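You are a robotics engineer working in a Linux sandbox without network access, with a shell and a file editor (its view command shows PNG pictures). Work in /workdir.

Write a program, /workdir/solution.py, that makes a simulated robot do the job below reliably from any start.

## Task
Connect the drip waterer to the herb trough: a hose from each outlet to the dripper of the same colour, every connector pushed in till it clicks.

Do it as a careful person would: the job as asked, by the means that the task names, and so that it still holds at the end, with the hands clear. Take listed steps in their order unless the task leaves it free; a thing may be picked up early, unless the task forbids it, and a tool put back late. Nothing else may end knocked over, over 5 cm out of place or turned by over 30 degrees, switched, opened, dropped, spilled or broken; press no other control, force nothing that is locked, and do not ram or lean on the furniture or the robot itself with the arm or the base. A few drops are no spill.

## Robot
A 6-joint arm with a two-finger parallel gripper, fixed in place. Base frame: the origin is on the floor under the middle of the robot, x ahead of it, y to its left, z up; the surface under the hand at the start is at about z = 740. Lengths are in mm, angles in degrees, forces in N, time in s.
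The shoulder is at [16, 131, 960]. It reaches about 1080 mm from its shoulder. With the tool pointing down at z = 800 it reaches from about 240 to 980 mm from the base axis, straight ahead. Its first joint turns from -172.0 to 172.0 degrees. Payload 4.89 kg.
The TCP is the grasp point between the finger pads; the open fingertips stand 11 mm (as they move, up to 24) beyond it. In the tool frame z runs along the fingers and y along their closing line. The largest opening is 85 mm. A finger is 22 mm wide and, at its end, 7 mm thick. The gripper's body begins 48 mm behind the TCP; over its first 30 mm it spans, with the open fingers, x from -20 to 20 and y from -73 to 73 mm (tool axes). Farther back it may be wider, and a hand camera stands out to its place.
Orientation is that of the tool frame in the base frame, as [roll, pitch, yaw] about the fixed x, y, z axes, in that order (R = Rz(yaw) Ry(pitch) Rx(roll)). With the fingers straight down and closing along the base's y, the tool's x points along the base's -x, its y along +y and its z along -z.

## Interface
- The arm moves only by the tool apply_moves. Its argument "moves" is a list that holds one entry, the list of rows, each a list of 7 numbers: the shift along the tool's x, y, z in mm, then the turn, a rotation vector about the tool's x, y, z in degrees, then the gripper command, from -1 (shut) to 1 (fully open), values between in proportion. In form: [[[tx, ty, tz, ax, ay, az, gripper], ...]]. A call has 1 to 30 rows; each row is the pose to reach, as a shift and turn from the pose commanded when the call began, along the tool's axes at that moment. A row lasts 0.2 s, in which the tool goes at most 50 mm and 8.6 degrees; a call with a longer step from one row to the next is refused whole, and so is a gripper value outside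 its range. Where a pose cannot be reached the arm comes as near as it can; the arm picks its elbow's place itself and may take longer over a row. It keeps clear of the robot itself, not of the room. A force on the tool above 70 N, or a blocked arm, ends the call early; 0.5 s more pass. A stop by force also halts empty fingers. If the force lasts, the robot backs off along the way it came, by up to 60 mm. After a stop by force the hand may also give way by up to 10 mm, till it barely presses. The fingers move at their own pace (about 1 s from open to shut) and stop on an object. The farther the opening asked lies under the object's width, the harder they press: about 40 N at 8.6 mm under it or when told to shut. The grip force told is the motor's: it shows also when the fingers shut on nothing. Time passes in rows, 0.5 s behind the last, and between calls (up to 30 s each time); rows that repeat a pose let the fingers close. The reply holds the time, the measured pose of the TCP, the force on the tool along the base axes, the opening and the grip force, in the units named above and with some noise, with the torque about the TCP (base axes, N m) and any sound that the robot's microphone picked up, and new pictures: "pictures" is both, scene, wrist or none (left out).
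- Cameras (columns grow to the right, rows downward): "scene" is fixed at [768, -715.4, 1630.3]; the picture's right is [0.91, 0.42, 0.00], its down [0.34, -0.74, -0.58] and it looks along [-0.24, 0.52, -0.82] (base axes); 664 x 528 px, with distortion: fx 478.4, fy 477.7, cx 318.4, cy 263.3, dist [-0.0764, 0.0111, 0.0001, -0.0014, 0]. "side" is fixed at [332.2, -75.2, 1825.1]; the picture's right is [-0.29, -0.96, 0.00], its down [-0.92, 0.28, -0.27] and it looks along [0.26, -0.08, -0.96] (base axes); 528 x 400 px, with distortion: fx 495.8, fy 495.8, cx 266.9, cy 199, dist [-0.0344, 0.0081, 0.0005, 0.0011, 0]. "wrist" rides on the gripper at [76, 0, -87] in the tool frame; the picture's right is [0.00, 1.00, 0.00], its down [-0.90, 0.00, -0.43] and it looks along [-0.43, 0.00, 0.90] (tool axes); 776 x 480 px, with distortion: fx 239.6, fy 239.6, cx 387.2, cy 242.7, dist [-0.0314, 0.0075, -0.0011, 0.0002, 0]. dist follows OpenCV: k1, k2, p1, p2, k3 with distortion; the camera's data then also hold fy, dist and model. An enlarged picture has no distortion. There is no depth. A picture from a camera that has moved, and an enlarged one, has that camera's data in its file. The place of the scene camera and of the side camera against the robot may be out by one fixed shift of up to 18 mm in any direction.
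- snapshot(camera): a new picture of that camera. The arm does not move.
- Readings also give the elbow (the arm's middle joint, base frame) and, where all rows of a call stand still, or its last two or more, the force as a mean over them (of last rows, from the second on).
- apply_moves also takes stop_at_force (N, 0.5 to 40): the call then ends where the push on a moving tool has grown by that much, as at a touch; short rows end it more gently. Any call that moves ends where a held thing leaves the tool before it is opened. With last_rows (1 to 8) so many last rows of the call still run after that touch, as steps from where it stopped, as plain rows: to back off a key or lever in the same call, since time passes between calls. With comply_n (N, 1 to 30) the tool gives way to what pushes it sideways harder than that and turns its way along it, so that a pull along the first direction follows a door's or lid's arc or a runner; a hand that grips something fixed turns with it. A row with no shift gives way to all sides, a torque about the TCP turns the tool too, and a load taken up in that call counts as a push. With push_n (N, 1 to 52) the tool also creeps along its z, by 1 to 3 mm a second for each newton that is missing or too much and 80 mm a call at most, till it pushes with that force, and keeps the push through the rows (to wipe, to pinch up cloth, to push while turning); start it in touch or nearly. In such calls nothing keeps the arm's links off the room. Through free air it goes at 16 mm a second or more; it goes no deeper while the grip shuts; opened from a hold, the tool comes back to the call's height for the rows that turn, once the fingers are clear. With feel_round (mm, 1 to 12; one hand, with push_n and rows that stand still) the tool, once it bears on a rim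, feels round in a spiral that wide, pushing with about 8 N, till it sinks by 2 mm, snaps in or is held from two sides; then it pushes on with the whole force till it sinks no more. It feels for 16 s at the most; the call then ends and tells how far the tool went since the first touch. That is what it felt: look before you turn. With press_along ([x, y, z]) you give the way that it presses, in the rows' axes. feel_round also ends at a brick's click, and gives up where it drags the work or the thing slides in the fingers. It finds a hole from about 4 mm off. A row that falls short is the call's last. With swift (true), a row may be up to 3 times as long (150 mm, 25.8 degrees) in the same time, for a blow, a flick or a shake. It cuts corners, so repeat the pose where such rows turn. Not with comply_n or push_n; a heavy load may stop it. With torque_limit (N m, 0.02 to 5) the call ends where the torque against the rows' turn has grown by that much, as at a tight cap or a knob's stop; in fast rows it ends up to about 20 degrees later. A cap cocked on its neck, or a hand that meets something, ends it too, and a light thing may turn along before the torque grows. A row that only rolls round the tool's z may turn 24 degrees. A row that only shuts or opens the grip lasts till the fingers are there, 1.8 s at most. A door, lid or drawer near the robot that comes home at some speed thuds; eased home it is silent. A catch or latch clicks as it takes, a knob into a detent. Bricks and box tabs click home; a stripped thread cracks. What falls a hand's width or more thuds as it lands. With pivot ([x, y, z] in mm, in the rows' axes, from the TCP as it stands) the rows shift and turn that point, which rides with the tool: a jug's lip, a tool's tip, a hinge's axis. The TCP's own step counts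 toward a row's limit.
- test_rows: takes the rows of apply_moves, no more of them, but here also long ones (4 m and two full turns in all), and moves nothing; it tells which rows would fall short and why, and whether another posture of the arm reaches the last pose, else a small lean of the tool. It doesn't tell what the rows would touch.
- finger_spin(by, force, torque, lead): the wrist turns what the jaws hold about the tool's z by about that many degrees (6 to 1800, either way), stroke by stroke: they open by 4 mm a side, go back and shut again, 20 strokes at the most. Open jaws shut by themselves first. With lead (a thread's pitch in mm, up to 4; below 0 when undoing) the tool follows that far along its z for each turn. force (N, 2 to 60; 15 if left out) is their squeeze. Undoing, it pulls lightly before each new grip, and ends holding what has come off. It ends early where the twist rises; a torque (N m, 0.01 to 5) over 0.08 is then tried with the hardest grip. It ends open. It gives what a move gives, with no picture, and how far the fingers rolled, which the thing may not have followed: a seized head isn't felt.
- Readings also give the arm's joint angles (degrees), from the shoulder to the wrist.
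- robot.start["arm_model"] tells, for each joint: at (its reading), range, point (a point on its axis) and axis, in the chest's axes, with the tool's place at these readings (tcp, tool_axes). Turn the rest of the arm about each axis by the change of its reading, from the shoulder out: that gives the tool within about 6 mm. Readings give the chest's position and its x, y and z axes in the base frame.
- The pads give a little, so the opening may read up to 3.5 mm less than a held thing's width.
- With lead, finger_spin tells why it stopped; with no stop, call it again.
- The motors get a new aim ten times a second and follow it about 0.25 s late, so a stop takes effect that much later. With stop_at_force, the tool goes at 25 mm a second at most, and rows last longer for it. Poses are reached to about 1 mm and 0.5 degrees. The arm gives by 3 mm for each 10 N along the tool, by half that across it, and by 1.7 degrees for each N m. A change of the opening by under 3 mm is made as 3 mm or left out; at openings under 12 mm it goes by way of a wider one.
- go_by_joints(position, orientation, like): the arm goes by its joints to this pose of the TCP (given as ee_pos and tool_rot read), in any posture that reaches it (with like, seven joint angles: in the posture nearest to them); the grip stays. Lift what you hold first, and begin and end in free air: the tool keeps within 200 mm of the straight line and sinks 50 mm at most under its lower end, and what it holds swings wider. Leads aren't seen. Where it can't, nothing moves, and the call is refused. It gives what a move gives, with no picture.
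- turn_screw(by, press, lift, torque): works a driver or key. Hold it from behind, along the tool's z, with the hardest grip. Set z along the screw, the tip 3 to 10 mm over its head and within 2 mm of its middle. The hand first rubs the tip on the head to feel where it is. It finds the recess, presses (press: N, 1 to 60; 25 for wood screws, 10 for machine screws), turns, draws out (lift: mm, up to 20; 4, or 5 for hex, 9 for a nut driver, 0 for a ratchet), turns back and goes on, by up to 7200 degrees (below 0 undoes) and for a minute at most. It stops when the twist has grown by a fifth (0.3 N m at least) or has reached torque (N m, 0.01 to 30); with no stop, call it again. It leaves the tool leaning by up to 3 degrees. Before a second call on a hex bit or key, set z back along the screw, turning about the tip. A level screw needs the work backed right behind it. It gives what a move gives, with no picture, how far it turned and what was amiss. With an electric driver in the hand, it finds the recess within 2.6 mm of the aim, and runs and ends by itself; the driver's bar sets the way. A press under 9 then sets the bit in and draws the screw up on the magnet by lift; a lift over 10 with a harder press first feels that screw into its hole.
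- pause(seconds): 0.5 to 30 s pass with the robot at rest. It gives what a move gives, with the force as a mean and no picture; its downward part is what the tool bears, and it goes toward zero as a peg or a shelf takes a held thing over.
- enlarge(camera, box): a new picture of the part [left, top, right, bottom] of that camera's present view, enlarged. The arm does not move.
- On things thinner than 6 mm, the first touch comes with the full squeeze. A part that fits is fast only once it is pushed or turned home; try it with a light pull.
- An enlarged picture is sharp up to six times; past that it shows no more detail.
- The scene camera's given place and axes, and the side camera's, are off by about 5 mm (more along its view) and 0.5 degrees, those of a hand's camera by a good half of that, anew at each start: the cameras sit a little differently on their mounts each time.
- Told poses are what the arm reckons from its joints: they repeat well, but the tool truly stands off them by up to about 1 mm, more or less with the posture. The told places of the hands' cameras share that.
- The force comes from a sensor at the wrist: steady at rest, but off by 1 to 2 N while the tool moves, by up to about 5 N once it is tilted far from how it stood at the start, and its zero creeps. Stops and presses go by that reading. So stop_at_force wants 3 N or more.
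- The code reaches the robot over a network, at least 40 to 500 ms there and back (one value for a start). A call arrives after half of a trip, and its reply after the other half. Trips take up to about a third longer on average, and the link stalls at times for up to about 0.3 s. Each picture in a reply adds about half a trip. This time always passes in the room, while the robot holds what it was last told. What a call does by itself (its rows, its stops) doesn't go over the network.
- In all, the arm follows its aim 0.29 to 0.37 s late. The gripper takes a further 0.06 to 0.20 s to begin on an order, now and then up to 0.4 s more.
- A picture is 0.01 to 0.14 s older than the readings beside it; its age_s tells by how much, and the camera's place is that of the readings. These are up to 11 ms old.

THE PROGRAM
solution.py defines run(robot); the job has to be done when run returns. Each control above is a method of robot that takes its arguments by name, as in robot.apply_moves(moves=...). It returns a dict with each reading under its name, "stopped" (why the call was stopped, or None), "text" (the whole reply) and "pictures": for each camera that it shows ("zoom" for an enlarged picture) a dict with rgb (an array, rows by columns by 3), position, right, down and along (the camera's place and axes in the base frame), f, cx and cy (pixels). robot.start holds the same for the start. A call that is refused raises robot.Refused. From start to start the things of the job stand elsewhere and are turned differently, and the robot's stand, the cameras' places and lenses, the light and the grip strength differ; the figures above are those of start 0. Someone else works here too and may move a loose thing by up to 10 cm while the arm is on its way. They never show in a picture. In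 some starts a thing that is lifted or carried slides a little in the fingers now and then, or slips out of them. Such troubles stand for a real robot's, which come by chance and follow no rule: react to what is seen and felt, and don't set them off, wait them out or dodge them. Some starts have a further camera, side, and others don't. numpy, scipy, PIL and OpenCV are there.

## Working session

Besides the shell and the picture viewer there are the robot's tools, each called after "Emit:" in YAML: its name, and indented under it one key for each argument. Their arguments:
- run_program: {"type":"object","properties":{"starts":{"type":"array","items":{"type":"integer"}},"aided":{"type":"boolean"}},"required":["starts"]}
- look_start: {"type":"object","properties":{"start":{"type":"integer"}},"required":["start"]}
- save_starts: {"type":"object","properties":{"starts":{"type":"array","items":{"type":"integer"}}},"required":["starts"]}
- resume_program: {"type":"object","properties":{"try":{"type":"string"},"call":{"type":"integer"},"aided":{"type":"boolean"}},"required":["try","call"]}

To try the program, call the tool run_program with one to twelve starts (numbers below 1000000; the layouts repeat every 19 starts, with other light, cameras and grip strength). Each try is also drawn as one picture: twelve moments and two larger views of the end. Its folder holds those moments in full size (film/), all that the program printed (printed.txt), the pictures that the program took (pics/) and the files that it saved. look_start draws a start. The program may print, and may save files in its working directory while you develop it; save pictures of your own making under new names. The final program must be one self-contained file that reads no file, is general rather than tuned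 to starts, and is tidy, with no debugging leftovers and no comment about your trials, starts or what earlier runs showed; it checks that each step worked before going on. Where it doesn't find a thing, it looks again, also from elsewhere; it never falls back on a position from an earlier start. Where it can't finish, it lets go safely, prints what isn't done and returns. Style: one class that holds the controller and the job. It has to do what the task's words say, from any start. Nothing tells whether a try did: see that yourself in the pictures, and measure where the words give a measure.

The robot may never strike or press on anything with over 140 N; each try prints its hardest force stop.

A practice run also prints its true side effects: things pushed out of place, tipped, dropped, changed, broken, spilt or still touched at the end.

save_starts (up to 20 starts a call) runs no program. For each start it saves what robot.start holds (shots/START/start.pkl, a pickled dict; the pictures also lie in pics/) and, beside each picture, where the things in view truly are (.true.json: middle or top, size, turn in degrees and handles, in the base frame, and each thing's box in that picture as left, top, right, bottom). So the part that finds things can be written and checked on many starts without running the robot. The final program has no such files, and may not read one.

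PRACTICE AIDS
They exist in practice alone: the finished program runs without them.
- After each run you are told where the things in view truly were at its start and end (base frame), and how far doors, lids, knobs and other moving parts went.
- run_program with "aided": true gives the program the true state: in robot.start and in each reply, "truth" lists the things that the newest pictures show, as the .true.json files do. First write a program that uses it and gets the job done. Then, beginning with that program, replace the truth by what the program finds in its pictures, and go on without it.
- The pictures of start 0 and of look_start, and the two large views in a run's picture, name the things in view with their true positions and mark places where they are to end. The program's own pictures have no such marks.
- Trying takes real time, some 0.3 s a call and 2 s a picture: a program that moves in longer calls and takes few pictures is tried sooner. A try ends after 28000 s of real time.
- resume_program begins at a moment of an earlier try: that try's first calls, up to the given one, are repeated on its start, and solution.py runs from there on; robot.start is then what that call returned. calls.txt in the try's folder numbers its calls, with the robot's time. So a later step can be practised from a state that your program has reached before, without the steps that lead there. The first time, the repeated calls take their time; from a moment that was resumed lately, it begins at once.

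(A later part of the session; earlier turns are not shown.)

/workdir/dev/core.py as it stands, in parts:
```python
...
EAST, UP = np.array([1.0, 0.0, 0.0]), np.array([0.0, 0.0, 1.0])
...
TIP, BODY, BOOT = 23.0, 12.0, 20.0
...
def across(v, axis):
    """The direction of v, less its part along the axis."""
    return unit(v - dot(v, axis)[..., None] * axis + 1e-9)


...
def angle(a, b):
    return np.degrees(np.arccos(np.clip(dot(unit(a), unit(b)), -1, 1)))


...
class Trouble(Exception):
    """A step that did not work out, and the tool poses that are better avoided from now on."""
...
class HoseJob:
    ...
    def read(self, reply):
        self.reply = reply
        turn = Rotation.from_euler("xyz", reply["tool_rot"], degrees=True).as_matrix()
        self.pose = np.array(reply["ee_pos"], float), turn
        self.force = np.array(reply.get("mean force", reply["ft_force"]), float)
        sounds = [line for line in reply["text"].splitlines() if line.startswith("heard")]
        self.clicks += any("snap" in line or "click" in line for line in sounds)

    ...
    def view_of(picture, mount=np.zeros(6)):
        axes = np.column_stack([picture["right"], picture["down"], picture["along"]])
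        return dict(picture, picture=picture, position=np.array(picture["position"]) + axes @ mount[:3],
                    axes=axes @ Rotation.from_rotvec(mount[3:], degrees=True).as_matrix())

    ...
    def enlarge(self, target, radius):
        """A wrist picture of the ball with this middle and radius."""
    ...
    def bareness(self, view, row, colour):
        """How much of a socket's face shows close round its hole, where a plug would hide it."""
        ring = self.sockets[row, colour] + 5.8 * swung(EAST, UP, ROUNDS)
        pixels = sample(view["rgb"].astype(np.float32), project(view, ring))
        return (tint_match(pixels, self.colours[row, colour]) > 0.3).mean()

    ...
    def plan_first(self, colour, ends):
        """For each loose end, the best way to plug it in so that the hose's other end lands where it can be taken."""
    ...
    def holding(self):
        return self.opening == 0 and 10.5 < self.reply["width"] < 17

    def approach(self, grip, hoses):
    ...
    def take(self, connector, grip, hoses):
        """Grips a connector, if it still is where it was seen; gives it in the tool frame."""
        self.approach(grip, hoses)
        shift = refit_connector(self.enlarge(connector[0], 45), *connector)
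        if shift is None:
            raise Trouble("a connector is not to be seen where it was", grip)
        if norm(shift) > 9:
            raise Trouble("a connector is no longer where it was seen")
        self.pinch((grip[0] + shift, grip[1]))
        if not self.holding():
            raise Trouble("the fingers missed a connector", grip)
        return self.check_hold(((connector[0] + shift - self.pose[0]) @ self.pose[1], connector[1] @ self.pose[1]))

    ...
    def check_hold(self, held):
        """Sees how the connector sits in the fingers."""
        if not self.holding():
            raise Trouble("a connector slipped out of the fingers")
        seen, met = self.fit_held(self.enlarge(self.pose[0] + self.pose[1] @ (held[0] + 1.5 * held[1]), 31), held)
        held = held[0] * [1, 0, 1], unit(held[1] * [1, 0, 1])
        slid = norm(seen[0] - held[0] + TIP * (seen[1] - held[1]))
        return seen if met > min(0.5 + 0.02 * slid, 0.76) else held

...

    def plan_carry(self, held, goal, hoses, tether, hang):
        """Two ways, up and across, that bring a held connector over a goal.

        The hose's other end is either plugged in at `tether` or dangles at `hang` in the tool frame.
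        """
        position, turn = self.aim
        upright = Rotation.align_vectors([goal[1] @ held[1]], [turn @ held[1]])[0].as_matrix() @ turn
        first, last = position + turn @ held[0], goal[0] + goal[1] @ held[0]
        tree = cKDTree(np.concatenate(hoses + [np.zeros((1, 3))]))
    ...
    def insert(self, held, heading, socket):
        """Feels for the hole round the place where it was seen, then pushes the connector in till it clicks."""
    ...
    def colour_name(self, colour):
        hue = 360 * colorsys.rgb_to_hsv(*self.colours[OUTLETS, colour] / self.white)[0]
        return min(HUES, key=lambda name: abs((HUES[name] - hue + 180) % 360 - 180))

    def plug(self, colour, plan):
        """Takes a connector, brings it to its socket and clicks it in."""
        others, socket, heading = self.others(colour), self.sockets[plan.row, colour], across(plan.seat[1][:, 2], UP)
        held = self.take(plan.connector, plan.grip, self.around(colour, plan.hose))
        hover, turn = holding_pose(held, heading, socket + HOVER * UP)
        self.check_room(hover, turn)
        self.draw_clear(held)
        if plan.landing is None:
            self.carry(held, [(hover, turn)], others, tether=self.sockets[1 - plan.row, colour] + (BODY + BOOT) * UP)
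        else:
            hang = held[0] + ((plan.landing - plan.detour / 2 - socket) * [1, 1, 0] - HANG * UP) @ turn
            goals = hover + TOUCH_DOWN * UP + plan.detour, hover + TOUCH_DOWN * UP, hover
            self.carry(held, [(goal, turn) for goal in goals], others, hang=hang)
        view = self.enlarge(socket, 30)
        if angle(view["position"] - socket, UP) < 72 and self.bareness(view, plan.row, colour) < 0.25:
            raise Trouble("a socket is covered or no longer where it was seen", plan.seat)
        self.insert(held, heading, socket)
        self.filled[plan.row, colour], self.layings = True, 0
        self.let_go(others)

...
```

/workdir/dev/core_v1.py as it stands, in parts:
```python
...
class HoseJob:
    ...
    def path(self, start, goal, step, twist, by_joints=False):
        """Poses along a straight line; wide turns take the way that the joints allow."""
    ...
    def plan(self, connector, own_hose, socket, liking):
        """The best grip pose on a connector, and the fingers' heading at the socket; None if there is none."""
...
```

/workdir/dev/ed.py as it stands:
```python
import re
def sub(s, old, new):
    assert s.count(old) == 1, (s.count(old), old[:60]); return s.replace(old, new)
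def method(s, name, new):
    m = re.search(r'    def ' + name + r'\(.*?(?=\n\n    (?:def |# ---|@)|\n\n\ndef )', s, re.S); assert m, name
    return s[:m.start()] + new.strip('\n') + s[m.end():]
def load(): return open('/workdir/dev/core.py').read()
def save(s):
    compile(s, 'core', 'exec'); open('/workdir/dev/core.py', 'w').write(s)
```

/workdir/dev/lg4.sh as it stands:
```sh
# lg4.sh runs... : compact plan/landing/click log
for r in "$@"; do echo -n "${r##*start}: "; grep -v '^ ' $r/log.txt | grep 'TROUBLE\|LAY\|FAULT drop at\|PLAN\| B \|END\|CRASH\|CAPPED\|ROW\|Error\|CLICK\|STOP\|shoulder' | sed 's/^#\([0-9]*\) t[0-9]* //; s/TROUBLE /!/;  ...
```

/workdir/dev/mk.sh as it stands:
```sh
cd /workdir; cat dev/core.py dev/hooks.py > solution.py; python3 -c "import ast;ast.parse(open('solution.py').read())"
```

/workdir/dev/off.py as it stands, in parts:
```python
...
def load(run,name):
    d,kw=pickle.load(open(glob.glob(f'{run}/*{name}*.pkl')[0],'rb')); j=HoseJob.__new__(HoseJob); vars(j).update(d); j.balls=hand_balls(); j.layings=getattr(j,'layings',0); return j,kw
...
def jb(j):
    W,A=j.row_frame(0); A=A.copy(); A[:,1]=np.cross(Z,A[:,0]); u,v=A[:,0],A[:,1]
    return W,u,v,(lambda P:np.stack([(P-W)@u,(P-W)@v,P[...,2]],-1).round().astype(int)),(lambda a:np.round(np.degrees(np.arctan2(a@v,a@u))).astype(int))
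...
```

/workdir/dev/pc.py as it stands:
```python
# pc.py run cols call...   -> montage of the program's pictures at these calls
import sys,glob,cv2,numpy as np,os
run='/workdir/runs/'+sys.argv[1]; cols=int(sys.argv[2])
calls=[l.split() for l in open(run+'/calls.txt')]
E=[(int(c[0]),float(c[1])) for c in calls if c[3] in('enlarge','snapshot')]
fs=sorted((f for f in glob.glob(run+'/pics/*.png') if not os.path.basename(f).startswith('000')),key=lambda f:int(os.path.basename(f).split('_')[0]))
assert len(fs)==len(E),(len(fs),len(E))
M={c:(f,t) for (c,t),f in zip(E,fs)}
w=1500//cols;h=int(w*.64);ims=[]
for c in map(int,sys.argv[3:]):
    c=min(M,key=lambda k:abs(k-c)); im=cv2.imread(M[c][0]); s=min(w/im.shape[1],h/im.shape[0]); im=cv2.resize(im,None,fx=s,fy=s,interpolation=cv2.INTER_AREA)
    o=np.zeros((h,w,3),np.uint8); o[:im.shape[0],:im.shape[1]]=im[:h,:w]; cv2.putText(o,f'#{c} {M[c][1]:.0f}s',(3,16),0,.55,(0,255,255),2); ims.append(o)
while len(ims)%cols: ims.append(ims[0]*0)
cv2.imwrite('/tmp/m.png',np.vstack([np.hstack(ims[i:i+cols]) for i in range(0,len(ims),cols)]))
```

```bash
cd /workdir; cat > dev/w1.py <<'E'
import re,glob,sys,numpy as np
rows=[]
for d in sorted(glob.glob('/workdir/runs/02[067]_*'))+sorted(glob.glob('/workdir/runs/01[45]_*')):
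    try: L=open(d+'/log.txt').read().split('\n')
    except: continue
    w=None;cur=None
    for l in L:
        m=re.search(r' w ([\d.]+) q',l)
        if m:
            w=float(m[1])
            if cur is not None and 'ins' in cur and w>5 and w<20: cur['wmin']=min(cur.get('wmin',99),w)
            f=re.search(r'F \[([^\]]*)\]',l)
            if cur is not None and 'ins' in cur: cur['f']=max(cur.get('f',0),float(f[1].split(',')[2]))
        m=re.search(r'PLAN(\d) (\w+).*lean (\d+)',l)
        if m: cur=dict(run=d[-12:],k=m[1],c=m[2],lean=int(m[3]),h=[]); rows.append(cur)
        m=re.search(r'held \[([^\]]*)\] lean ([-\d.]+)',l)
        if m and cur is not None:
            p=np.array(m[1].split(),float); a=np.radians(float(m[2]))
            # depth of the finger end past the axis
            depth=(np.array([0,0,24.])-p)@np.array([-np.cos(a),0,np.sin(a)])
            cur['h'].append((w,round(float(m[2])),round(depth,1)))
            if len(cur['h'])==2: cur['ins']=1
        if ('CLICK' in l or 'TROUBLE' in l) and cur is not None: cur['end']=l.split(' ',2)[2][:40]; cur=None
ok=[r for r in rows if len(r['h'])>=2]
W=np.array([r['h'][1][0] for r in ok]); print(len(ok), np.histogram(W,np.arange(10,17.1,.5)))
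for r in ok:
    if r['h'][1][0]<13 or 'CLICK' not in r.get('end',''): print(r['run'],r['k'],r['c'],r['lean'],r['h'][:3],r.get('wmin'),r.get('f'),r.get('end'))
print(np.percentile([r['f'] for r in ok if 'CLICK' in r.get('end','')],[5,25,50,75,95,100]))
E
python3 dev/w1.py | cut -c1-170; python3 dev/pc.py 029_start173 5 349 353 357 361 363 365 367 2>&1 | tail -1; cat runs/029_start173/calls.txt | tail -3; ls runs/029_start173/pics
```

```text
453 (array([  0,   0,   0,   0,   0,   0,   1, 100, 248, 101,   3,   0,   0,
         0]), array([10. , 10.5, 11. , 11.5, 12. , 12.5, 13. , 13.5, 14. , 14.5, 15. ,
       15.5, 16. , 16.5, 17. ]))
/015_start67 2 purple 35 [(14.3, 62, np.float64(-2.6)), (14.3, 54, np.float64(4.0)), (14.0, 41, np.float64(6.4))] 14.0 21.09 TROUBLE a connector did not click in
/015_start67 2 purple 60 [(14.8, 60, np.float64(2.6)), (14.8, 35, np.float64(3.5)), (14.0, 13, np.float64(13.8))] 14.0 21.66 TROUBLE a connector has turned too far i
/015_start69 2 purple 60 [(14.0, 59, np.float64(2.3)), (14.0, 60, np.float64(1.0)), (13.7, 59, np.float64(2.2))] 13.7 5.26 TROUBLE a connector did not click in
[14.338  15.6425 16.825  18.0925 20.313  32.4   ]
AssertionError: (10, 97)
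365 740.5 s enlarge
366 742.3 s apply_moves
367 742.5 s enlarge
394_zoom.json
394_zoom.png
396_zoom.json
396_zoom.png
398_zoom.json
398_zoom.png
400_zoom.json
400_zoom.png
402_zoom.json
402_zoom.png
404_zoom.json
404_zoom.png
406_zoom.json
406_zoom.png
408_zoom.json
408_zoom.png
410_zoom.json
410_zoom.png
412_zoom.json
412_zoom.png
```

```bash
cd /workdir; cat > dev/t25.py <<'E'
import sys,glob,os,json,cv2,numpy as np
sys.path.insert(0,'/workdir/dev')
import core
from core import *
np.set_printoptions(precision=1,suppress=True)
run='/workdir/runs/'+sys.argv[1]
calls=[l.split() for l in open(run+'/calls.txt')]
E=[int(c[0]) for c in calls if c[3] in('enlarge','snapshot')]
fs=sorted((f for f in glob.glob(run+'/pics/*.png') if not os.path.basename(f).startswith('000')),key=lambda f:int(os.path.basename(f).split('_')[0]))
M=dict(zip(E,fs))
ims=[]
for c in map(int,sys.argv[2:]):
    j=json.load(open(M[c][:-4]+'.json'))
    along,down,right=(np.array(j[k]) for k in('along','down','right'))
    print(c,M[c],{k:v for k,v in j.items() if k in('position','along','f')})
    ims.append(cv2.imread(M[c]))
    A=np.column_stack([right,down,along]); L=np.array([[0,1,0],[-.9,0,-.43],[-.43,0,.9]]).T; L/=norm(L,axis=0)
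    T=A@L.T; print('  tool z',T[:,2].round(2)*100,'off vertical',angle(T[:,2],-UP),'tcp',np.array(j['position'])-T@[76,0,-87])
cv2.imwrite('/tmp/m.png',np.hstack([cv2.resize(i,(700,int(700*i.shape[0]/i.shape[1])))[:425] for i in ims[-2:]]))
E
python3 dev/t25.py 028_start173 329 332 344
```

```text
329 /workdir/runs/028_start173/pics/372_zoom.png {'position': [114.2, -806.6, 952.2], 'along': [-0.1815, -0.1916, -0.9645], 'f': 1044.3}
  tool z [-45.  15. -88.] off vertical 28.331504043921086 tcp [ 114.7 -851.1  845.6]
332 /workdir/runs/028_start173/pics/375_zoom.png {'position': [82.3, -796.8, 890.9], 'along': [-0.174, -0.193, -0.9656], 'f': 1035.6}
  tool z [-44.  15. -88.] off vertical 27.874455865191777 tcp [  83.6 -841.5  784.4]
344 /workdir/runs/028_start173/pics/388_zoom.png {'position': [228.1, -770.0, 862.8], 'along': [0.7061, -0.708, 0.007], 'f': 1058.7}
  tool z [ 64. -64. -42.] off vertical 64.8619019793338 tcp [ 306.5 -848.6  894.6]
```

View /tmp/m.png

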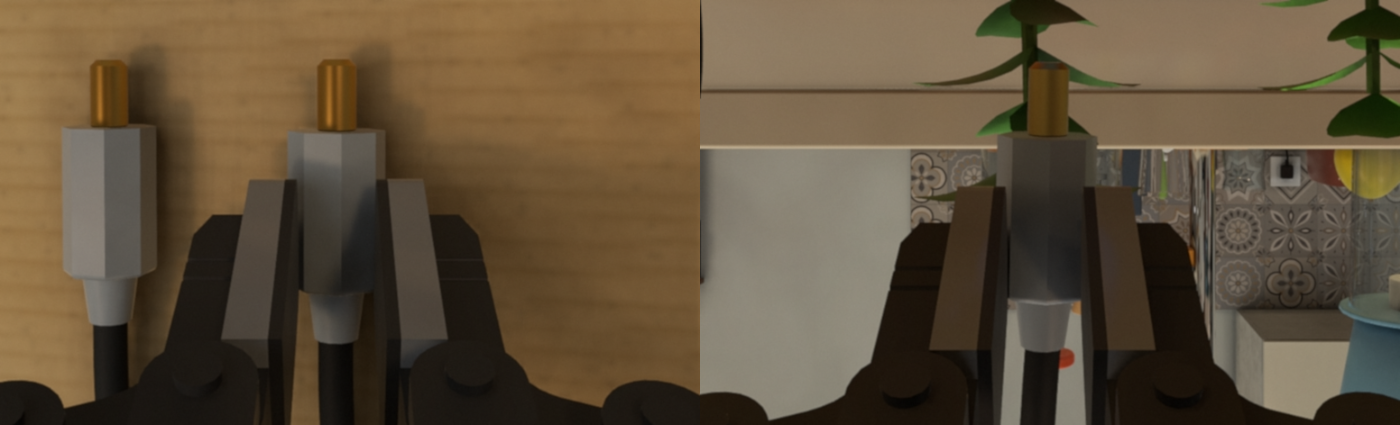

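```bash
cd /workdir; cat >> dev/w1.py <<'E'
print('wmin',np.sort([r['wmin'] for r in ok if 'wmin' in r])[:12]); print('w at pinch',np.sort([r['h'][0][0] for r in rows if r['h']])[:12])
for r in ok:
    if r['k']=='1' and r['lean']>=60: print(r['run'],r['c'],r['lean'],[(a,b,float(c)) for a,b,c in r['h'][:2]])
E
python3 dev/w1.py | tail -n +7 | cut -c1-120 | tail -32; C=900 sh dev/lg4.sh runs/026_start135; ls runs/026_start135/*plan1*; cat dev/t24.py; cat dev/off.py | head -30
```

```text
[14.338  15.6425 16.825  18.0925 20.313  32.4   ]
wmin [13.4 13.5 13.5 13.5 13.5 13.5 13.5 13.5 13.5 13.5 13.5 13.5]
w at pinch [13.  13.5 13.5 13.5 13.5 13.6 13.6 13.6 13.6 13.6 13.6 13.7]
020_start115 green 65 [(14.0, 64, 2.1), (14.0, 62, 0.0)]
020_start116 blue 70 [(14.1, 69, 2.5), (14.1, 70, 1.5)]
020_start116 purple 70 [(14.1, 68, 1.7), (13.7, 70, 1.2)]
020_start116 green 60 [(14.1, 60, 1.1), (14.1, 60, -0.5)]
026_start135 purple 70 [(14.1, 69, 2.5), (13.7, 73, 1.8)]
026_start135 blue 70 [(13.7, 69, 2.7), (14.1, 70, 2.3)]
026_start136 green 65 [(14.1, 63, 2.4), (14.1, 63, 1.6)]
027_start146 purple 65 [(14.0, 65, 2.0), (13.6, 64, -0.0)]
027_start146 blue 75 [(14.0, 75, 3.9), (14.0, 76, 1.7)]
027_start148 blue 60 [(14.0, 60, 1.1), (14.0, 61, -0.2)]
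027_start149 blue 60 [(14.0, 59, 0.9), (14.0, 60, -0.3)]
027_start156 purple 60 [(14.0, 60, 1.2), (14.0, 60, 0.3)]
027_start156 blue 75 [(14.0, 75, 3.4), (14.0, 77, 2.8)]
027_start157 purple 60 [(13.9, 60, 2.5), (13.9, 61, 1.7)]
027_start157 blue 65 [(13.9, 64, 1.6), (13.9, 61, 0.4)]
/014_start59 blue 70 [(14.1, 68, 3.0), (14.1, 70, 2.7)]
/014_start59 purple 70 [(14.1, 69, 2.0), (14.1, 70, 1.7)]
/014_start62 blue 65 [(14.1, 62, 3.1), (14.1, 63, 2.2)]
/014_start62 purple 75 [(14.1, 75, 4.8), (14.1, 78, 4.2)]
/014_start68 purple 65 [(14.0, 64, 1.4), (14.0, 61, -0.4)]
/014_start70 blue 65 [(14.0, 64, 1.7), (13.7, 66, 1.1)]
/014_start70 purple 75 [(14.0, 75, 3.3), (14.0, 75, 1.6)]
/015_start58 green 65 [(14.1, 64, 2.3), (14.1, 64, 0.7)]
/015_start61 blue 60 [(13.6, 60, 1.6), (13.6, 62, 0.1)]
/015_start61 purple 65 [(14.1, 64, 2.7), (14.1, 66, 1.1)]
/015_start73 green 65 [(13.9, 66, 2.5), (13.9, 66, 0.6)]
135: shoulder [-663 232 960]
  yellow D [-28 245 758] l50g180h-56 land [109 -143] detour 40 c74|k11|B [115 -144 774] tilt 14|2 l35g12h-56 c10|k11
  purple O [-28 -220 758] l70g-180h-11 land [19 -149] c46|k10|B [19 -151 774] tilt 14|2 l35g11h-41 c57|S:go<pinch<take|k11|S:go<let_go<plug|LAY [-29 -310 757] -> [-25 -220 758] at 6 [11 -311 774]g4|!a loose end had to be laid in a better place|S:go<let_go<recover
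  blue D [-26 -214 758] l70g169h4 land [198 -222] detour 40 c72|k11|B [189 -220 774] tilt 14|2 l35g21h-11 c15|k10
  red O [-24 366 761] l45g180h4 land [28 146] c37|k11|B [24 150 774] tilt 17|2 l35g-23h-56 c17|k11
  green D [-28 285 759] l45g180h-11 land [205 197] c47|k11|B [200 195 774] tilt 21|2 l35g-84h4 c23|k11|END 10 5 cpu 335
runs/026_start135/0079_plan1.pkl
runs/026_start135/0196_plan1.pkl
runs/026_start135/0318_plan1.pkl
runs/026_start135/0415_plan1.pkl
runs/026_start135/0533_plan1.pkl
runs/026_start135/0654_plan1.pkl
# t24.py run:call  decomposition of a second-end plan
exec(open('/workdir/dev/off.py').read())
for a in sys.argv[1:]:
    run,n=a.split(':'); fs=sorted(glob.glob(f'runs/{run}/*_plan2.pkl')); f=min(fs,key=lambda f:abs(int(f.split('/')[-1][:4])-int(n))); j,kw=load('runs/'+run,f.split('/')[-1][:-4]); W,u,v,bo,hd=jb(j); c=kw['colour']
    bp=j.best_pair
    def spy(g,s,e):
        r=bp(g,s,e); (cost,gp,sp),w=r; l,gi=np.unravel_index(np.nan_to_num(norm(g[0]-gp[0],axis=-1)+norm(g[1]-gp[1],axis=(2,3)),nan=99).argmin(),g[2].shape); e=np.broadcast_to(e,(len(LEANS),24,24))
        print(f[-24:],j.colour_name(c),'cost %.0f grip %.0f seat %.0f extra %.0f'%(cost,g[2][l,gi],s[2][l,w],e[l,gi,w]),'g',hd(gp[1][:,2]),'h',hd(sp[1][:,2]))
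        print('  grips',[(int(hd(g[1][1,k][:,2])),round(g[2][1,k]),round(e[1,k,w])) for k in range(24) if g[2][1,k]<99]); print('  seats',[(int(hd(s[1][1,k][:,2])),round(s[2][1,k]),round(e[1,gi,k])) for k in range(24) if s[2][1,k]<99]); return r
    j.best_pair=spy; j.plan_second(c,kw['ends'])
exec(open('/workdir/dev/core.py').read())
import pickle,time,glob,sys
np.set_printoptions(precision=1, suppress=True, linewidth=220); Z=UP
L=pickle.load(open('/workdir/dev/layouts.pkl','rb'))
def board(run):
    W,u,v=L[int(run.rstrip('/').split('start')[-1])%19]
    return W,u,v,(lambda P:np.stack([(P-W)@u,(P-W)@v,P[...,2]],-1)),(lambda a:np.stack([a@u,a@v,a[...,2]],-1))
def load(run,name):
    d,kw=pickle.load(open(glob.glob(f'{run}/*{name}*.pkl')[0],'rb')); j=HoseJob.__new__(HoseJob); vars(j).update(d); j.balls=hand_balls(); j.layings=getattr(j,'layings',0); return j,kw
_M={}
def meta(run):
    if run not in _M:
        _M[run]={}; f=open(run+'/meta.pkl','rb')
        try:
            while 1: d=pickle.load(f); _M[run][d['id']]=d
        except EOFError: pass
    return _M[run]
def pic(run,j,i):
    d=dict(meta(run)[i]); d['rgb']=cv2.imread(sorted((p for p in glob.glob(f'{run}/pics/*.png') if '/000_' not in p),key=lambda p:int(p.split('/')[-1].split('_')[0]))[list(meta(run)).index(i)])[...,::-1].copy(); return j.prepare(j.view_of(d,j.mount))
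def draw(view,conns=(),hoses=(),looks=False):
    im=(view['looks'][...,::-1][...,[0,2,1]]*255).astype(np.uint8).copy() if looks else view['rgb'][...,::-1].copy()
    for m,a in conns:
        for p,q in outline(view,m,a,FAR_EDGES): cv2.line(im,tuple(np.int32(np.clip(p,-2000,3000)*16)),tuple(np.int32(np.clip(q,-2000,3000)*16)),(255,0,255),1,cv2.LINE_AA,4)
    for k,h in enumerate(hoses):
        for p in project(view,h): cv2.circle(im,tuple(np.int32(np.clip(p,-99,3000))),1,[(0,255,255),(255,255,0),(0,0,255),(0,255,0),(255,128,255),(255,255,255)][k%6],-1)
    return im
def show(ims,cols=3,width=1500):
    w=width//cols; h=int(w*.62); out=[]
    for im in ims:
        s=min(w/im.shape[1],h/im.shape[0]); r=cv2.resize(im,None,fx=s,fy=s,interpolation=cv2.INTER_AREA); o=np.zeros((h,w,3),np.uint8); o[:r.shape[0],:r.shape[1]]=r[:h,:w]; out.append(o)
```

```bash
cd /workdir; cat > dev/t26.py <<'E'
# roll and bite of the best direct first-end plans
exec(open('/workdir/dev/off.py').read())
for a in sys.argv[1:]:
    run,n=a.split(':'); j,kw=load('runs/'+run,n+'_plan1'); W,u,v,bo,hd=jb(j); c=kw['colour']
    for p in sorted(j.plan_first(c,kw['ends']),key=lambda p:p.cost)[:3]:
        pos,T=p.grip; m,ax=p.connector; lean=angle(T[:,2],ax); h=across(T[:,2],ax); depth=(pos+24*T[:,2]-m)@h
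        print(a,j.colour_name(c),bo(m),'cost %.0f lean %.0f roll %.0f depth %.1f bite %.1f'%(p.cost,lean,angle(h,-UP),depth,depth+11*np.cos(np.radians(lean))),'tcp',pos,'z',T[:,2]*100)
E
python3 dev/t26.py 026_start135:0318 $(for r in 027_start146 027_start157 027_start156; do f=$(ls runs/$r/*plan1* | sed -n 3p); echo $r:$(basename $f | cut -c1-4); done)
```

```text
026_start135:0318 blue [-28 365 758] cost 202 lean 50 roll 0 depth -1.0 bite 6.1 tcp [ 589.9 -400.4  777.3] z [-42.8  48.4 -76.3]
026_start135:0318 blue [-28 285 758] cost 204 lean 45 roll 0 depth -2.0 bite 5.8 tcp [ 530.2 -454.   776.6] z [-46.8  53.4 -70.4]
026_start135:0318 blue [-28 325 758] cost 223 lean 50 roll 0 depth -1.0 bite 6.1 tcp [ 559.6 -426.8  776.9] z [-42.7  48.7 -76.2]
027_start146:0328 blue [ -28 -309  758] cost 91 lean 75 roll 1 depth 3.5 bite 6.3 tcp [ 692.4 -547.   778.2] z [-24.6  -2.2 -96.9]
027_start146:0328 blue [-28 325 758] cost 221 lean 35 roll 1 depth -3.5 bite 5.5 tcp [652.3  86.4 774.9] z [-82.4  -6.3 -56.4]
027_start146:0328 blue [-27 365 758] cost 233 lean 45 roll 0 depth -2.0 bite 5.8 tcp [647.9 126.1 776.9] z [-70.9  -5.4 -70.3]
027_start157:0316 blue [ -29 -310  758] cost 75 lean 70 roll 0 depth 2.5 bite 6.3 tcp [  85.8 -797.7  777.7] z [-22.9  24.6 -94.2]
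027_start157:0316 blue [-27 365 758] cost 202 lean 45 roll 0 depth -1.0 bite 6.8 tcp [ 585.5 -344.5  776.3] z [-48.2  52.4 -70.2]
027_start157:0316 blue [-28 284 757] cost 209 lean 45 roll 1 depth -1.5 bite 6.3 tcp [ 526.4 -399.1  775.8] z [-48.1  52.8 -70. ]
027_start156:0321 blue [ -29 -309  757] cost 81 lean 75 roll 0 depth 3.0 bite 5.8 tcp [880.2 -49.6 777.6] z [-18.6 -17.  -96.8]
027_start156:0321 blue [-29 365 758] cost 188 lean 40 roll 1 depth -2.0 bite 6.4 tcp [434.7 457.3 775.3] z [-56.6 -50.7 -64.9]
027_start156:0321 blue [-29 285 758] cost 195 lean 35 roll 0 depth -3.0 bite 6.0 tcp [489.  398.1 774.2] z [-61.4 -54.8 -56.8]
```

```bash
cd /workdir; python3 dev/pc.py 028_start178 5 198 210 211 219 252 280 636 713 651 791
```

```text
(no output)
```

View /tmp/m.png

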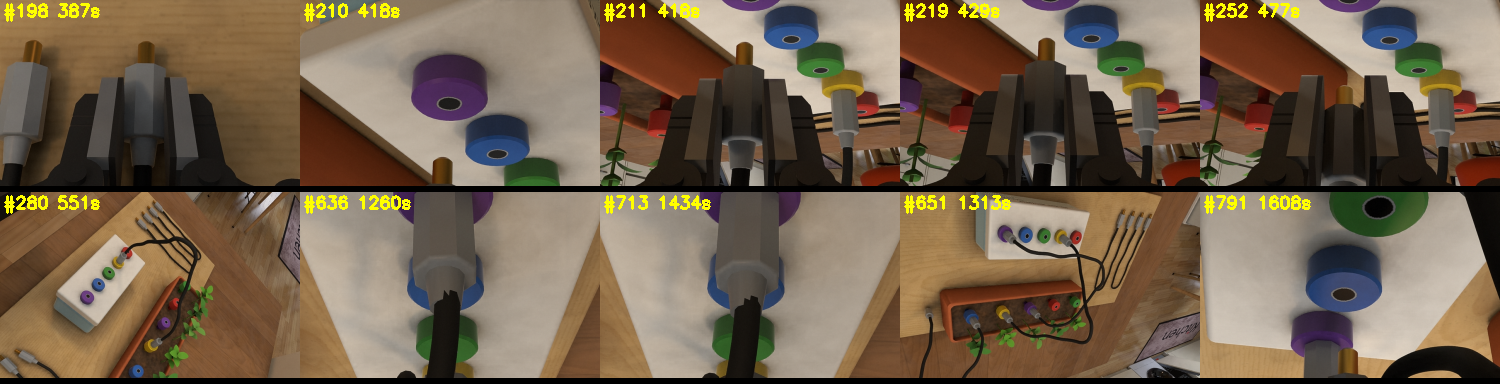

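```bash
cd /workdir; cat > /tmp/e.py <<'E'
exec(open('/workdir/dev/ed.py').read()); s=load()
s=sub(s,'''        return self.opening == 0 and 10.5 < self.reply["width"] < 17
''','''        """Whether the fingers have a connector by its flats; held by its bevels, it reads narrower and can pop out."""
        return self.opening == 0 and 12.7 < self.reply["width"] < 17
''')
s=sub(s,'raise Trouble("the fingers missed a connector", grip)','raise Trouble("the fingers got no firm hold of a connector", grip)')
s=sub(s,'raise Trouble("a connector slipped out of the fingers")','raise Trouble("a connector slipped in the fingers")')
s=sub(s,'''        view = self.enlarge(socket, 30)
        if angle(view["position"] - socket, UP) < 72 and self.bareness(view, plan.row, colour) < 0.25:
            raise Trouble("a socket is covered or no longer where it was seen", plan.seat)
''','''        if self.socket_amiss(plan.row, colour):
            raise Trouble("a socket is covered or no longer where it was seen", plan.seat)
''')
s=sub(s,'''    def plan_carry(self''','''    def socket_amiss(self, row, colour):
        """Whether a socket's bare face fails to show although the wrist camera has a clear view of its place."""
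        socket = self.sockets[row, colour]
        view = self.enlarge(socket, 30)
        plugs = (self.sockets[self.filled] + np.outer(np.arange(0, 2 * BOOT, 4), UP)[:, None]).reshape(-1, 3)
        screened = (cdist(np.linspace(view["position"], socket, 40), plugs) < 9).any()
        return angle(view["position"] - socket, UP) < 72 and not screened and self.bareness(view, row, colour) < 0.25

    def plan_carry(self''')
save(s)
E
python3 /tmp/e.py; awk 'length>120' dev/core.py; diff dev/core.py dev/core_v11.py | head -50
cat > /tmp/t.py <<'E'
import sys,glob,os,json,cv2,numpy as np
exec(open('/workdir/dev/off.py').read())
run='/workdir/runs/028_start178'
calls=[l.split() for l in open(run+'/calls.txt')]
E=[int(c[0]) for c in calls if c[3] in('enlarge','snapshot')]
fs=sorted((f for f in glob.glob(run+'/pics/*.png') if not os.path.basename(f).startswith('000')),key=lambda f:int(os.path.basename(f).split('_')[0]))
M=dict(zip(E,fs))
j,kw=load('runs/027_start159','plan2')
print(j.sockets[0],[j.colour_name(c) for c in range(5)])
names=[j.colour_name(c) for c in range(5)]; b=names.index('blue')
for c in 636,713,791:
    d=json.load(open(M[c][:-4]+'.json')); d['rgb']=cv2.imread(M[c])[...,::-1].copy()
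    j.enlarge=lambda *a:j.view_of(d)
    for f in (0,1):
        j.filled[:]=False
        if f: j.filled[:,[names.index('purple'),names.index('yellow')]]=True
        print(c,'plugs' if f else 'none',j.socket_amiss(0,b),round(j.bareness(j.view_of(d),0,b),2))
E
python3 /tmp/t.py
```

```text
1138,1139c1138
<         """Whether the fingers have a connector by its flats; held by its bevels, it reads narrower and can pop out."""
<         return self.opening == 0 and 12.7 < self.reply["width"] < 17
---
>         return self.opening == 0 and 10.5 < self.reply["width"] < 17
1168c1167
<             raise Trouble("the fingers got no firm hold of a connector", grip)
---
>             raise Trouble("the fingers missed a connector", grip)
1209c1208
<             raise Trouble("a connector slipped in the fingers")
---
>             raise Trouble("a connector slipped out of the fingers")
1219,1226d1217
<     def socket_amiss(self, row, colour):
<         """Whether a socket's bare face fails to show although the wrist camera has a clear view of its place."""
<         socket = self.sockets[row, colour]
<         view = self.enlarge(socket, 30)
<         plugs = (self.sockets[self.filled] + np.outer(np.arange(0, 2 * BOOT, 4), UP)[:, None]).reshape(-1, 3)
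<         screened = (cdist(np.linspace(view["position"], socket, 40), plugs) < 9).any()
<         return angle(view["position"] - socket, UP) < 72 and not screened and self.bareness(view, row, colour) < 0.25
< 
1360c1351,1352
<         if self.socket_amiss(plan.row, colour):
---
>         view = self.enlarge(socket, 30)
>         if angle(view["position"] - socket, UP) < 72 and self.bareness(view, plan.row, colour) < 0.25:
[[396.  134.7 835.7]
 [396.2  94.6 835.7]
 [396.4  54.6 835.7]
 [396.5  14.6 835.7]
 [396.7 -25.5 835.7]] ['red', 'yellow', 'green', 'blue', 'purple']
636 none True 0.0
636 plugs False 0.0
713 none True 0.0
713 plugs False 0.0
791 none False 0.71
791 plugs False 0.71
```

```bash
cd /workdir; cp dev/core.py dev/core_v12.py; sh dev/mk.sh
```

```text
(no output)
```

Emit:
run_program:
  starts: [173,154,176,192]

```text
start 173: the program ran to its end; ended at 1651 s after 787 calls; force stops 0; side effects: none; picture: runs/030_start173/film.png
truly, at the start (base frame, mm): drip hose middle [671.0, -464.0, 754.0]; hose connector middle [608.0, -362.0, 757.0], turned -139.0 degrees; hose connector middle [578.0, -388.0, 757.0], turned -139.0 degrees; drip hose middle [611.0, -517.0, 754.0]; hose connector middle [548.0, -415.0, 757.0], turned -139.0 degrees; hose connector middle [518.0, -441.0, 757.0], turned -139.0 degrees; drip hose middle [551.0, -570.0, 754.0]; hose connector middle [488.0, -468.0, 757.0], turned -139.0 degrees; hose connector middle [458.0, -494.0, 757.0], turned -139.0 degrees; drip hose middle [202.0, -877.0, 754.0]; hose connector middle [139.0, -775.0, 757.0], turned -139.0 degrees; hose connector middle [109.0, -801.0, 757.0], turned -139.0 degrees; drip hose middle [135.0, -936.0, 754.0]; hose connector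 middle [71.0, -834.0, 757.0], turned -139.0 degrees; hose connector middle [41.0, -861.0, 757.0], turned -139.0 degrees; drip waterer middle [324.0, -652.0, 792.0], turned -139.0 degrees
truly, at the end (base frame, mm): drip hose middle [431.0, -669.0, 957.0]; hose connector middle [483.0, -726.0, 846.0], turned 149.0 degrees; hose connector middle [384.0, -600.0, 845.0], turned -152.0 degrees; drip hose middle [425.0, -690.0, 942.0]; hose connector middle [324.0, -652.0, 845.0], turned -129.0 degrees; hose connector middle [535.0, -681.0, 847.0], turned -151.0 degrees; drip hose middle [371.0, -731.0, 952.0]; hose connector middle [378.0, -818.0, 847.0], turned 161.0 degrees; hose connector middle [354.0, -627.0, 845.0], turned 128.0 degrees; drip hose middle [383.0, -703.0, 916.0]; hose connector middle [264.0, -705.0, 845.0], turned -145.0 degrees; hose connector middle [430.0, -773.0, 847.0], turned -167.0 degrees; drip hose middle [307.0, -775.0, 949.0]; hose connector middle [325.0, -865.0, 847.0], turned -137.0 degrees; hose connector middle [293.0, -679.0, 845.0], turned -129.0 degrees; herb trough middle [446.0, -791.0, 822.0], turned -139.0 degrees
Blue hose: a loose end had to be laid in a better place; looking again.
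The purple hose has clicked in at both ends.
The blue hose has clicked in at both ends.
The green hose has clicked in at both ends.
The yellow hose has clicked in at both ends.
The red hose has clicked in at both ends.

start 154: the program ran to its end; ended at 1594 s after 779 calls; force stops 0; side effects: none; picture: runs/030_start154/film.png
truly, at the start (base frame, mm): drip hose middle [672.0, -464.0, 754.0]; hose connector middle [608.0, -362.0, 757.0], turned -139.0 degrees; hose connector middle [578.0, -388.0, 757.0], turned -139.0 degrees; drip hose middle [611.0, -517.0, 754.0]; hose connector middle [548.0, -415.0, 757.0], turned -139.0 degrees; hose connector middle [518.0, -441.0, 757.0], turned -139.0 degrees; drip hose middle [551.0, -569.0, 754.0]; hose connector middle [488.0, -467.0, 757.0], turned -139.0 degrees; hose connector middle [458.0, -494.0, 757.0], turned -139.0 degrees; drip hose middle [202.0, -877.0, 754.0]; hose connector middle [139.0, -775.0, 757.0], turned -139.0 degrees; hose connector middle [109.0, -801.0, 757.0], turned -139.0 degrees; drip hose middle [135.0, -936.0, 754.0]; hose connector middle [72.0, -834.0, 757.0], turned -139.0 degrees; hose connector middle [42.0, -861.0, 757.0], turned -139.0 degrees; drip waterer middle [324.0, -651.0, 792.0], turned -139.0 degrees
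truly, at the end (base frame, mm): drip hose middle [433.0, -666.0, 957.0]; hose connector middle [483.0, -726.0, 847.0], turned 150.0 degrees; hose connector middle [384.0, -599.0, 845.0], turned -151.0 degrees; drip hose middle [426.0, -692.0, 940.0]; hose connector middle [324.0, -651.0, 845.0], turned -95.0 degrees; hose connector middle [535.0, -680.0, 847.0], turned -149.0 degrees; drip hose middle [372.0, -729.0, 940.0]; hose connector middle [378.0, -818.0, 847.0], turned 165.0 degrees; hose connector middle [354.0, -626.0, 845.0], turned 137.0 degrees; drip hose middle [383.0, -700.0, 921.0]; hose connector middle [264.0, -705.0, 845.0], turned -144.0 degrees; hose connector middle [430.0, -773.0, 847.0], turned -156.0 degrees; drip hose middle [307.0, -774.0, 949.0]; hose connector middle [325.0, -864.0, 847.0], turned -136.0 degrees; hose connector middle [294.0, -679.0, 845.0], turned -133.0 degrees; herb trough middle [446.0, -790.0, 822.0], turned -139.0 degrees
Blue hose: a loose end had to be laid in a better place; looking again.
The purple hose has clicked in at both ends, but was not seen all along.
The blue hose has clicked in at both ends.
The green hose has clicked in at both ends.
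The yellow hose has clicked in at both ends.
The red hose has clicked in at both ends.

start 176: the program ran to its end; ended at 1798 s after 775 calls; force stops 0; side effects: none; picture: runs/030_start176/film.png
truly, at the start (base frame, mm): drip hose middle [668.0, -405.0, 754.0]; hose connector middle [602.0, -305.0, 757.0], turned -137.0 degrees; hose connector middle [573.0, -332.0, 757.0], turned -137.0 degrees; drip hose middle [609.0, -460.0, 754.0]; hose connector middle [543.0, -359.0, 757.0], turned -137.0 degrees; hose connector middle [514.0, -386.0, 757.0], turned -137.0 degrees; drip hose middle [550.0, -514.0, 754.0]; hose connector middle [485.0, -414.0, 757.0], turned -137.0 degrees; hose connector middle [455.0, -441.0, 757.0], turned -137.0 degrees; drip hose middle [209.0, -829.0, 754.0]; hose connector middle [143.0, -729.0, 757.0], turned -137.0 degrees; hose connector middle [114.0, -756.0, 757.0], turned -137.0 degrees; drip hose middle [143.0, -891.0, 754.0]; hose connector middle [77.0, -790.0, 757.0], turned -137.0 degrees; hose connector middle [48.0, -817.0, 757.0], turned -137.0 degrees; drip waterer middle [325.0, -601.0, 792.0], turned -137.0 degrees
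truly, at the end (base frame, mm): drip hose middle [438.0, -613.0, 956.0]; hose connector middle [485.0, -673.0, 847.0], turned 165.0 degrees; hose connector middle [384.0, -549.0, 845.0], turned -137.0 degrees; drip hose middle [425.0, -647.0, 937.0]; hose connector middle [325.0, -602.0, 845.0], turned -93.0 degrees; hose connector middle [537.0, -626.0, 847.0], turned -150.0 degrees; drip hose middle [394.0, -670.0, 938.0]; hose connector middle [383.0, -767.0, 847.0], turned 162.0 degrees; hose connector middle [355.0, -576.0, 845.0], turned 118.0 degrees; drip hose middle [382.0, -652.0, 926.0]; hose connector middle [267.0, -657.0, 845.0], turned -145.0 degrees; hose connector middle [434.0, -721.0, 847.0], turned -153.0 degrees; drip hose middle [321.0, -721.0, 949.0]; hose connector middle [331.0, -814.0, 847.0], turned -135.0 degrees; hose connector middle [295.0, -630.0, 845.0], turned -150.0 degrees; herb trough middle [450.0, -738.0, 822.0], turned -137.0 degrees
Blue hose: a connector is no longer where it was seen; looking again.
The purple hose has clicked in at both ends.
The blue hose has clicked in at both ends.
The green hose has clicked in at both ends.
The yellow hose has clicked in at both ends.
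The red hose has clicked in at both ends.

start 192: the program ran to its end; ended at 1687 s after 782 calls; force stops 0; side effects: none; picture: runs/030_start192/film.png
truly, at the start (base frame, mm): drip hose middle [671.0, -464.0, 754.0]; hose connector middle [608.0, -362.0, 757.0], turned -139.0 degrees; hose connector middle [578.0, -388.0, 757.0], turned -139.0 degrees; drip hose middle [611.0, -517.0, 754.0]; hose connector middle [548.0, -415.0, 757.0], turned -139.0 degrees; hose connector middle [518.0, -441.0, 757.0], turned -139.0 degrees; drip hose middle [551.0, -570.0, 754.0]; hose connector middle [488.0, -468.0, 757.0], turned -139.0 degrees; hose connector middle [458.0, -494.0, 757.0], turned -139.0 degrees; drip hose middle [202.0, -877.0, 754.0]; hose connector middle [139.0, -775.0, 757.0], turned -139.0 degrees; hose connector middle [109.0, -801.0, 757.0], turned -139.0 degrees; drip hose middle [135.0, -936.0, 754.0]; hose connector middle [71.0, -834.0, 757.0], turned -139.0 degrees; hose connector middle [41.0, -861.0, 757.0], turned -139.0 degrees; drip waterer middle [324.0, -652.0, 792.0], turned -139.0 degrees
truly, at the end (base frame, mm): drip hose middle [432.0, -668.0, 956.0]; hose connector middle [483.0, -726.0, 847.0], turned 147.0 degrees; hose connector middle [384.0, -600.0, 845.0], turned -139.0 degrees; drip hose middle [425.0, -699.0, 936.0]; hose connector middle [324.0, -652.0, 845.0], turned -100.0 degrees; hose connector middle [535.0, -681.0, 847.0], turned -150.0 degrees; drip hose middle [332.0, -740.0, 936.0]; hose connector middle [378.0, -819.0, 847.0], turned 162.0 degrees; hose connector middle [354.0, -627.0, 845.0], turned -178.0 degrees; drip hose middle [384.0, -699.0, 917.0]; hose connector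 middle [264.0, -705.0, 845.0], turned -146.0 degrees; hose connector middle [430.0, -773.0, 847.0], turned -155.0 degrees; drip hose middle [335.0, -764.0, 944.0]; hose connector middle [325.0, -865.0, 847.0], turned -135.0 degrees; hose connector middle [293.0, -679.0, 845.0], turned -147.0 degrees; herb trough middle [446.0, -791.0, 822.0], turned -139.0 degrees
Blue hose: a loose end had to be laid in a better place; looking again.
The purple hose has clicked in at both ends, but was not seen all along.
The blue hose has clicked in at both ends.
The green hose has clicked in at both ends.
The yellow hose has clicked in at both ends.
The red hose has clicked in at both ends.
```

```bash
cd /workdir; cp dev/core_v12.py solution.py; C=1500 sh dev/lg4.sh runs/030_*
```

```text
154: shoulder [-663 233 960]
  yellow D [-28 244 758] l50g180h-56 land [109 -143] detour 40 c74|k12|B [121 -144 774] tilt 13|2 l35g11h-56 c11|k12
  purple O [-29 -220 758] l70g-180h-11 land [19 -149] c44|k10|B [12 -153 774] tilt 15|2 l35g4h-26 c53|k12|LAY [-29 -309 758] -> [-26 -219 758] at 0 [-42 -310 778]g0|!a loose end had to be laid in a better place
  blue D [-28 -219 758] l70g166h4 land [198 -221] detour 40 c72|k12|B [186 -220 774] tilt 14|2 l35g19h-11 c13|k11
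  red O [-29 365 758] l45g180h-11 land [44 136] c42|k11|B [40 143 774] tilt 17|2 l35g-41h-56 c14|k11
  green D [-29 285 758] l45g180h-11 land [205 197] c47|k12|B [206 193 774] tilt 20|2 l35g-90h4 c28|k12|END 10 4 cpu 347
173: shoulder [-664 232 960]
  yellow D [-28 244 757] l50g180h-56 land [109 -143] detour 40 c75|k12|B [113 -140 774] tilt 17|2 l35g16h-71 c8|k11
  purple O [-28 -221 758] l70g-180h-11 land [19 -149] c45|k10|B [16 -153 774] tilt 15|2 l35g20h-41 c55|k11|LAY [-28 -311 759] -> [-25 -221 758] at 0 [-42 -311 778]g0|!a loose end had to be laid in a better place
  blue D [-29 -222 758] l70g167h4 land [199 -222] detour 40 c75|k11|B [190 -218 774] tilt 13|2 l35g13h-11 c11|k11
  red O [-29 365 757] l45g179h-11 land [44 136] c44|k11|B [40 143 773] tilt 20|2 l35g-40h-56 c14|k26
  green D [-29 285 757] l50g180h-11 land [205 196] c51|k11|B [195 202 774] tilt 20|2 l35g-68h4 c16|k11|END 10 5 cpu 370
176: shoulder [-621 215 960]
  yellow D [-28 245 758] l35g180h-58 land [107 -142] detour 40 c66|k11|B [110 -139 774] tilt 17|2 l35g17h-58 c9|k11
  purple O [-29 -220 758] l65g-180h-13 land [17 -149] c39|k10|B [30 -146 774] tilt 17|2 l35g27h-28 c52|k12
  blue D [-29 -311 758] l70g180h2 land [196 -203] c66|!is no longer where it was seen|S:travel<look_from<survey
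  blue D [-27 -328 758] l65g-171h2 land [197 -223] detour 40 c81|k11|B [207 -208 774] tilt 12|2 l35g36h-13 c17|k10
  red O [-28 365 757] l40g180h2 land [30 145] c43|k11|B [27 150 774] tilt 18|2 l35g-37h-58 c12|k20
  green D [-29 285 757] l40g180h-13 land [207 195] c45|k12|B [205 194 774] tilt 21|2 l35g-93h2 c22|k11|END 10 5 cpu 329
192: shoulder [-663 235 960]
  yellow D [-27 245 758] l45g180h-57 land [109 -143] detour 40 c72|k12|B [114 -144 774] tilt 12|2 l35g-35h-42 c10|k13
  purple O [-29 -220 758] l70g-180h-12 land [19 -149] c44|k11|B [15 -153 773] tilt 14|2 l35g17h-27 c49|k12|LAY [-29 -310 758] -> [-25 -220 757] at 0 [-43 -310 778]g0|!a loose end had to be laid in a better place
  blue D [-28 -221 758] l70g166h3 land [198 -222] detour 40 c76|k11|B [190 -217 773] tilt 14|2 l35g18h-27 c13|k11
  red O [-28 365 757] l45g179h3 land [28 146] c42|k11|B [29 150 774] tilt 15|2 l35g-18h-57 c15|k11
  green D [-26 284 763] l50g-180h-12 land [206 196] c40|k12|B [205 194 774] tilt 21|2 l35g-92h3 c27|k11|END 10 4 cpu 347
```

```bash
cd /workdir; grep -B1 'STOP in travel' runs/030_start176/log.txt | cut -c1-330; cmp solution.py dev/core.py && echo "solution is core"
```

```text
   #399 t892.1 p [ -17.  -869.9 1116. ] F [0.3, 0.0, -1.4] w 29.5 q [-109   59    0    7   72   72 -107] ['out of reach, approached as far as the arm can: row 12 (row 12: joint 3 at its end (1 is at the shoulder); short by 8.0 mm and 4.0 degrees)']
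#399 t892 STOP in travel<look_from<survey [ -36 -433 1116] [ 0.3  0.  -1.4] ow 12 (row 12: joint 3 at its end (1 is at the sho
solution is core
```

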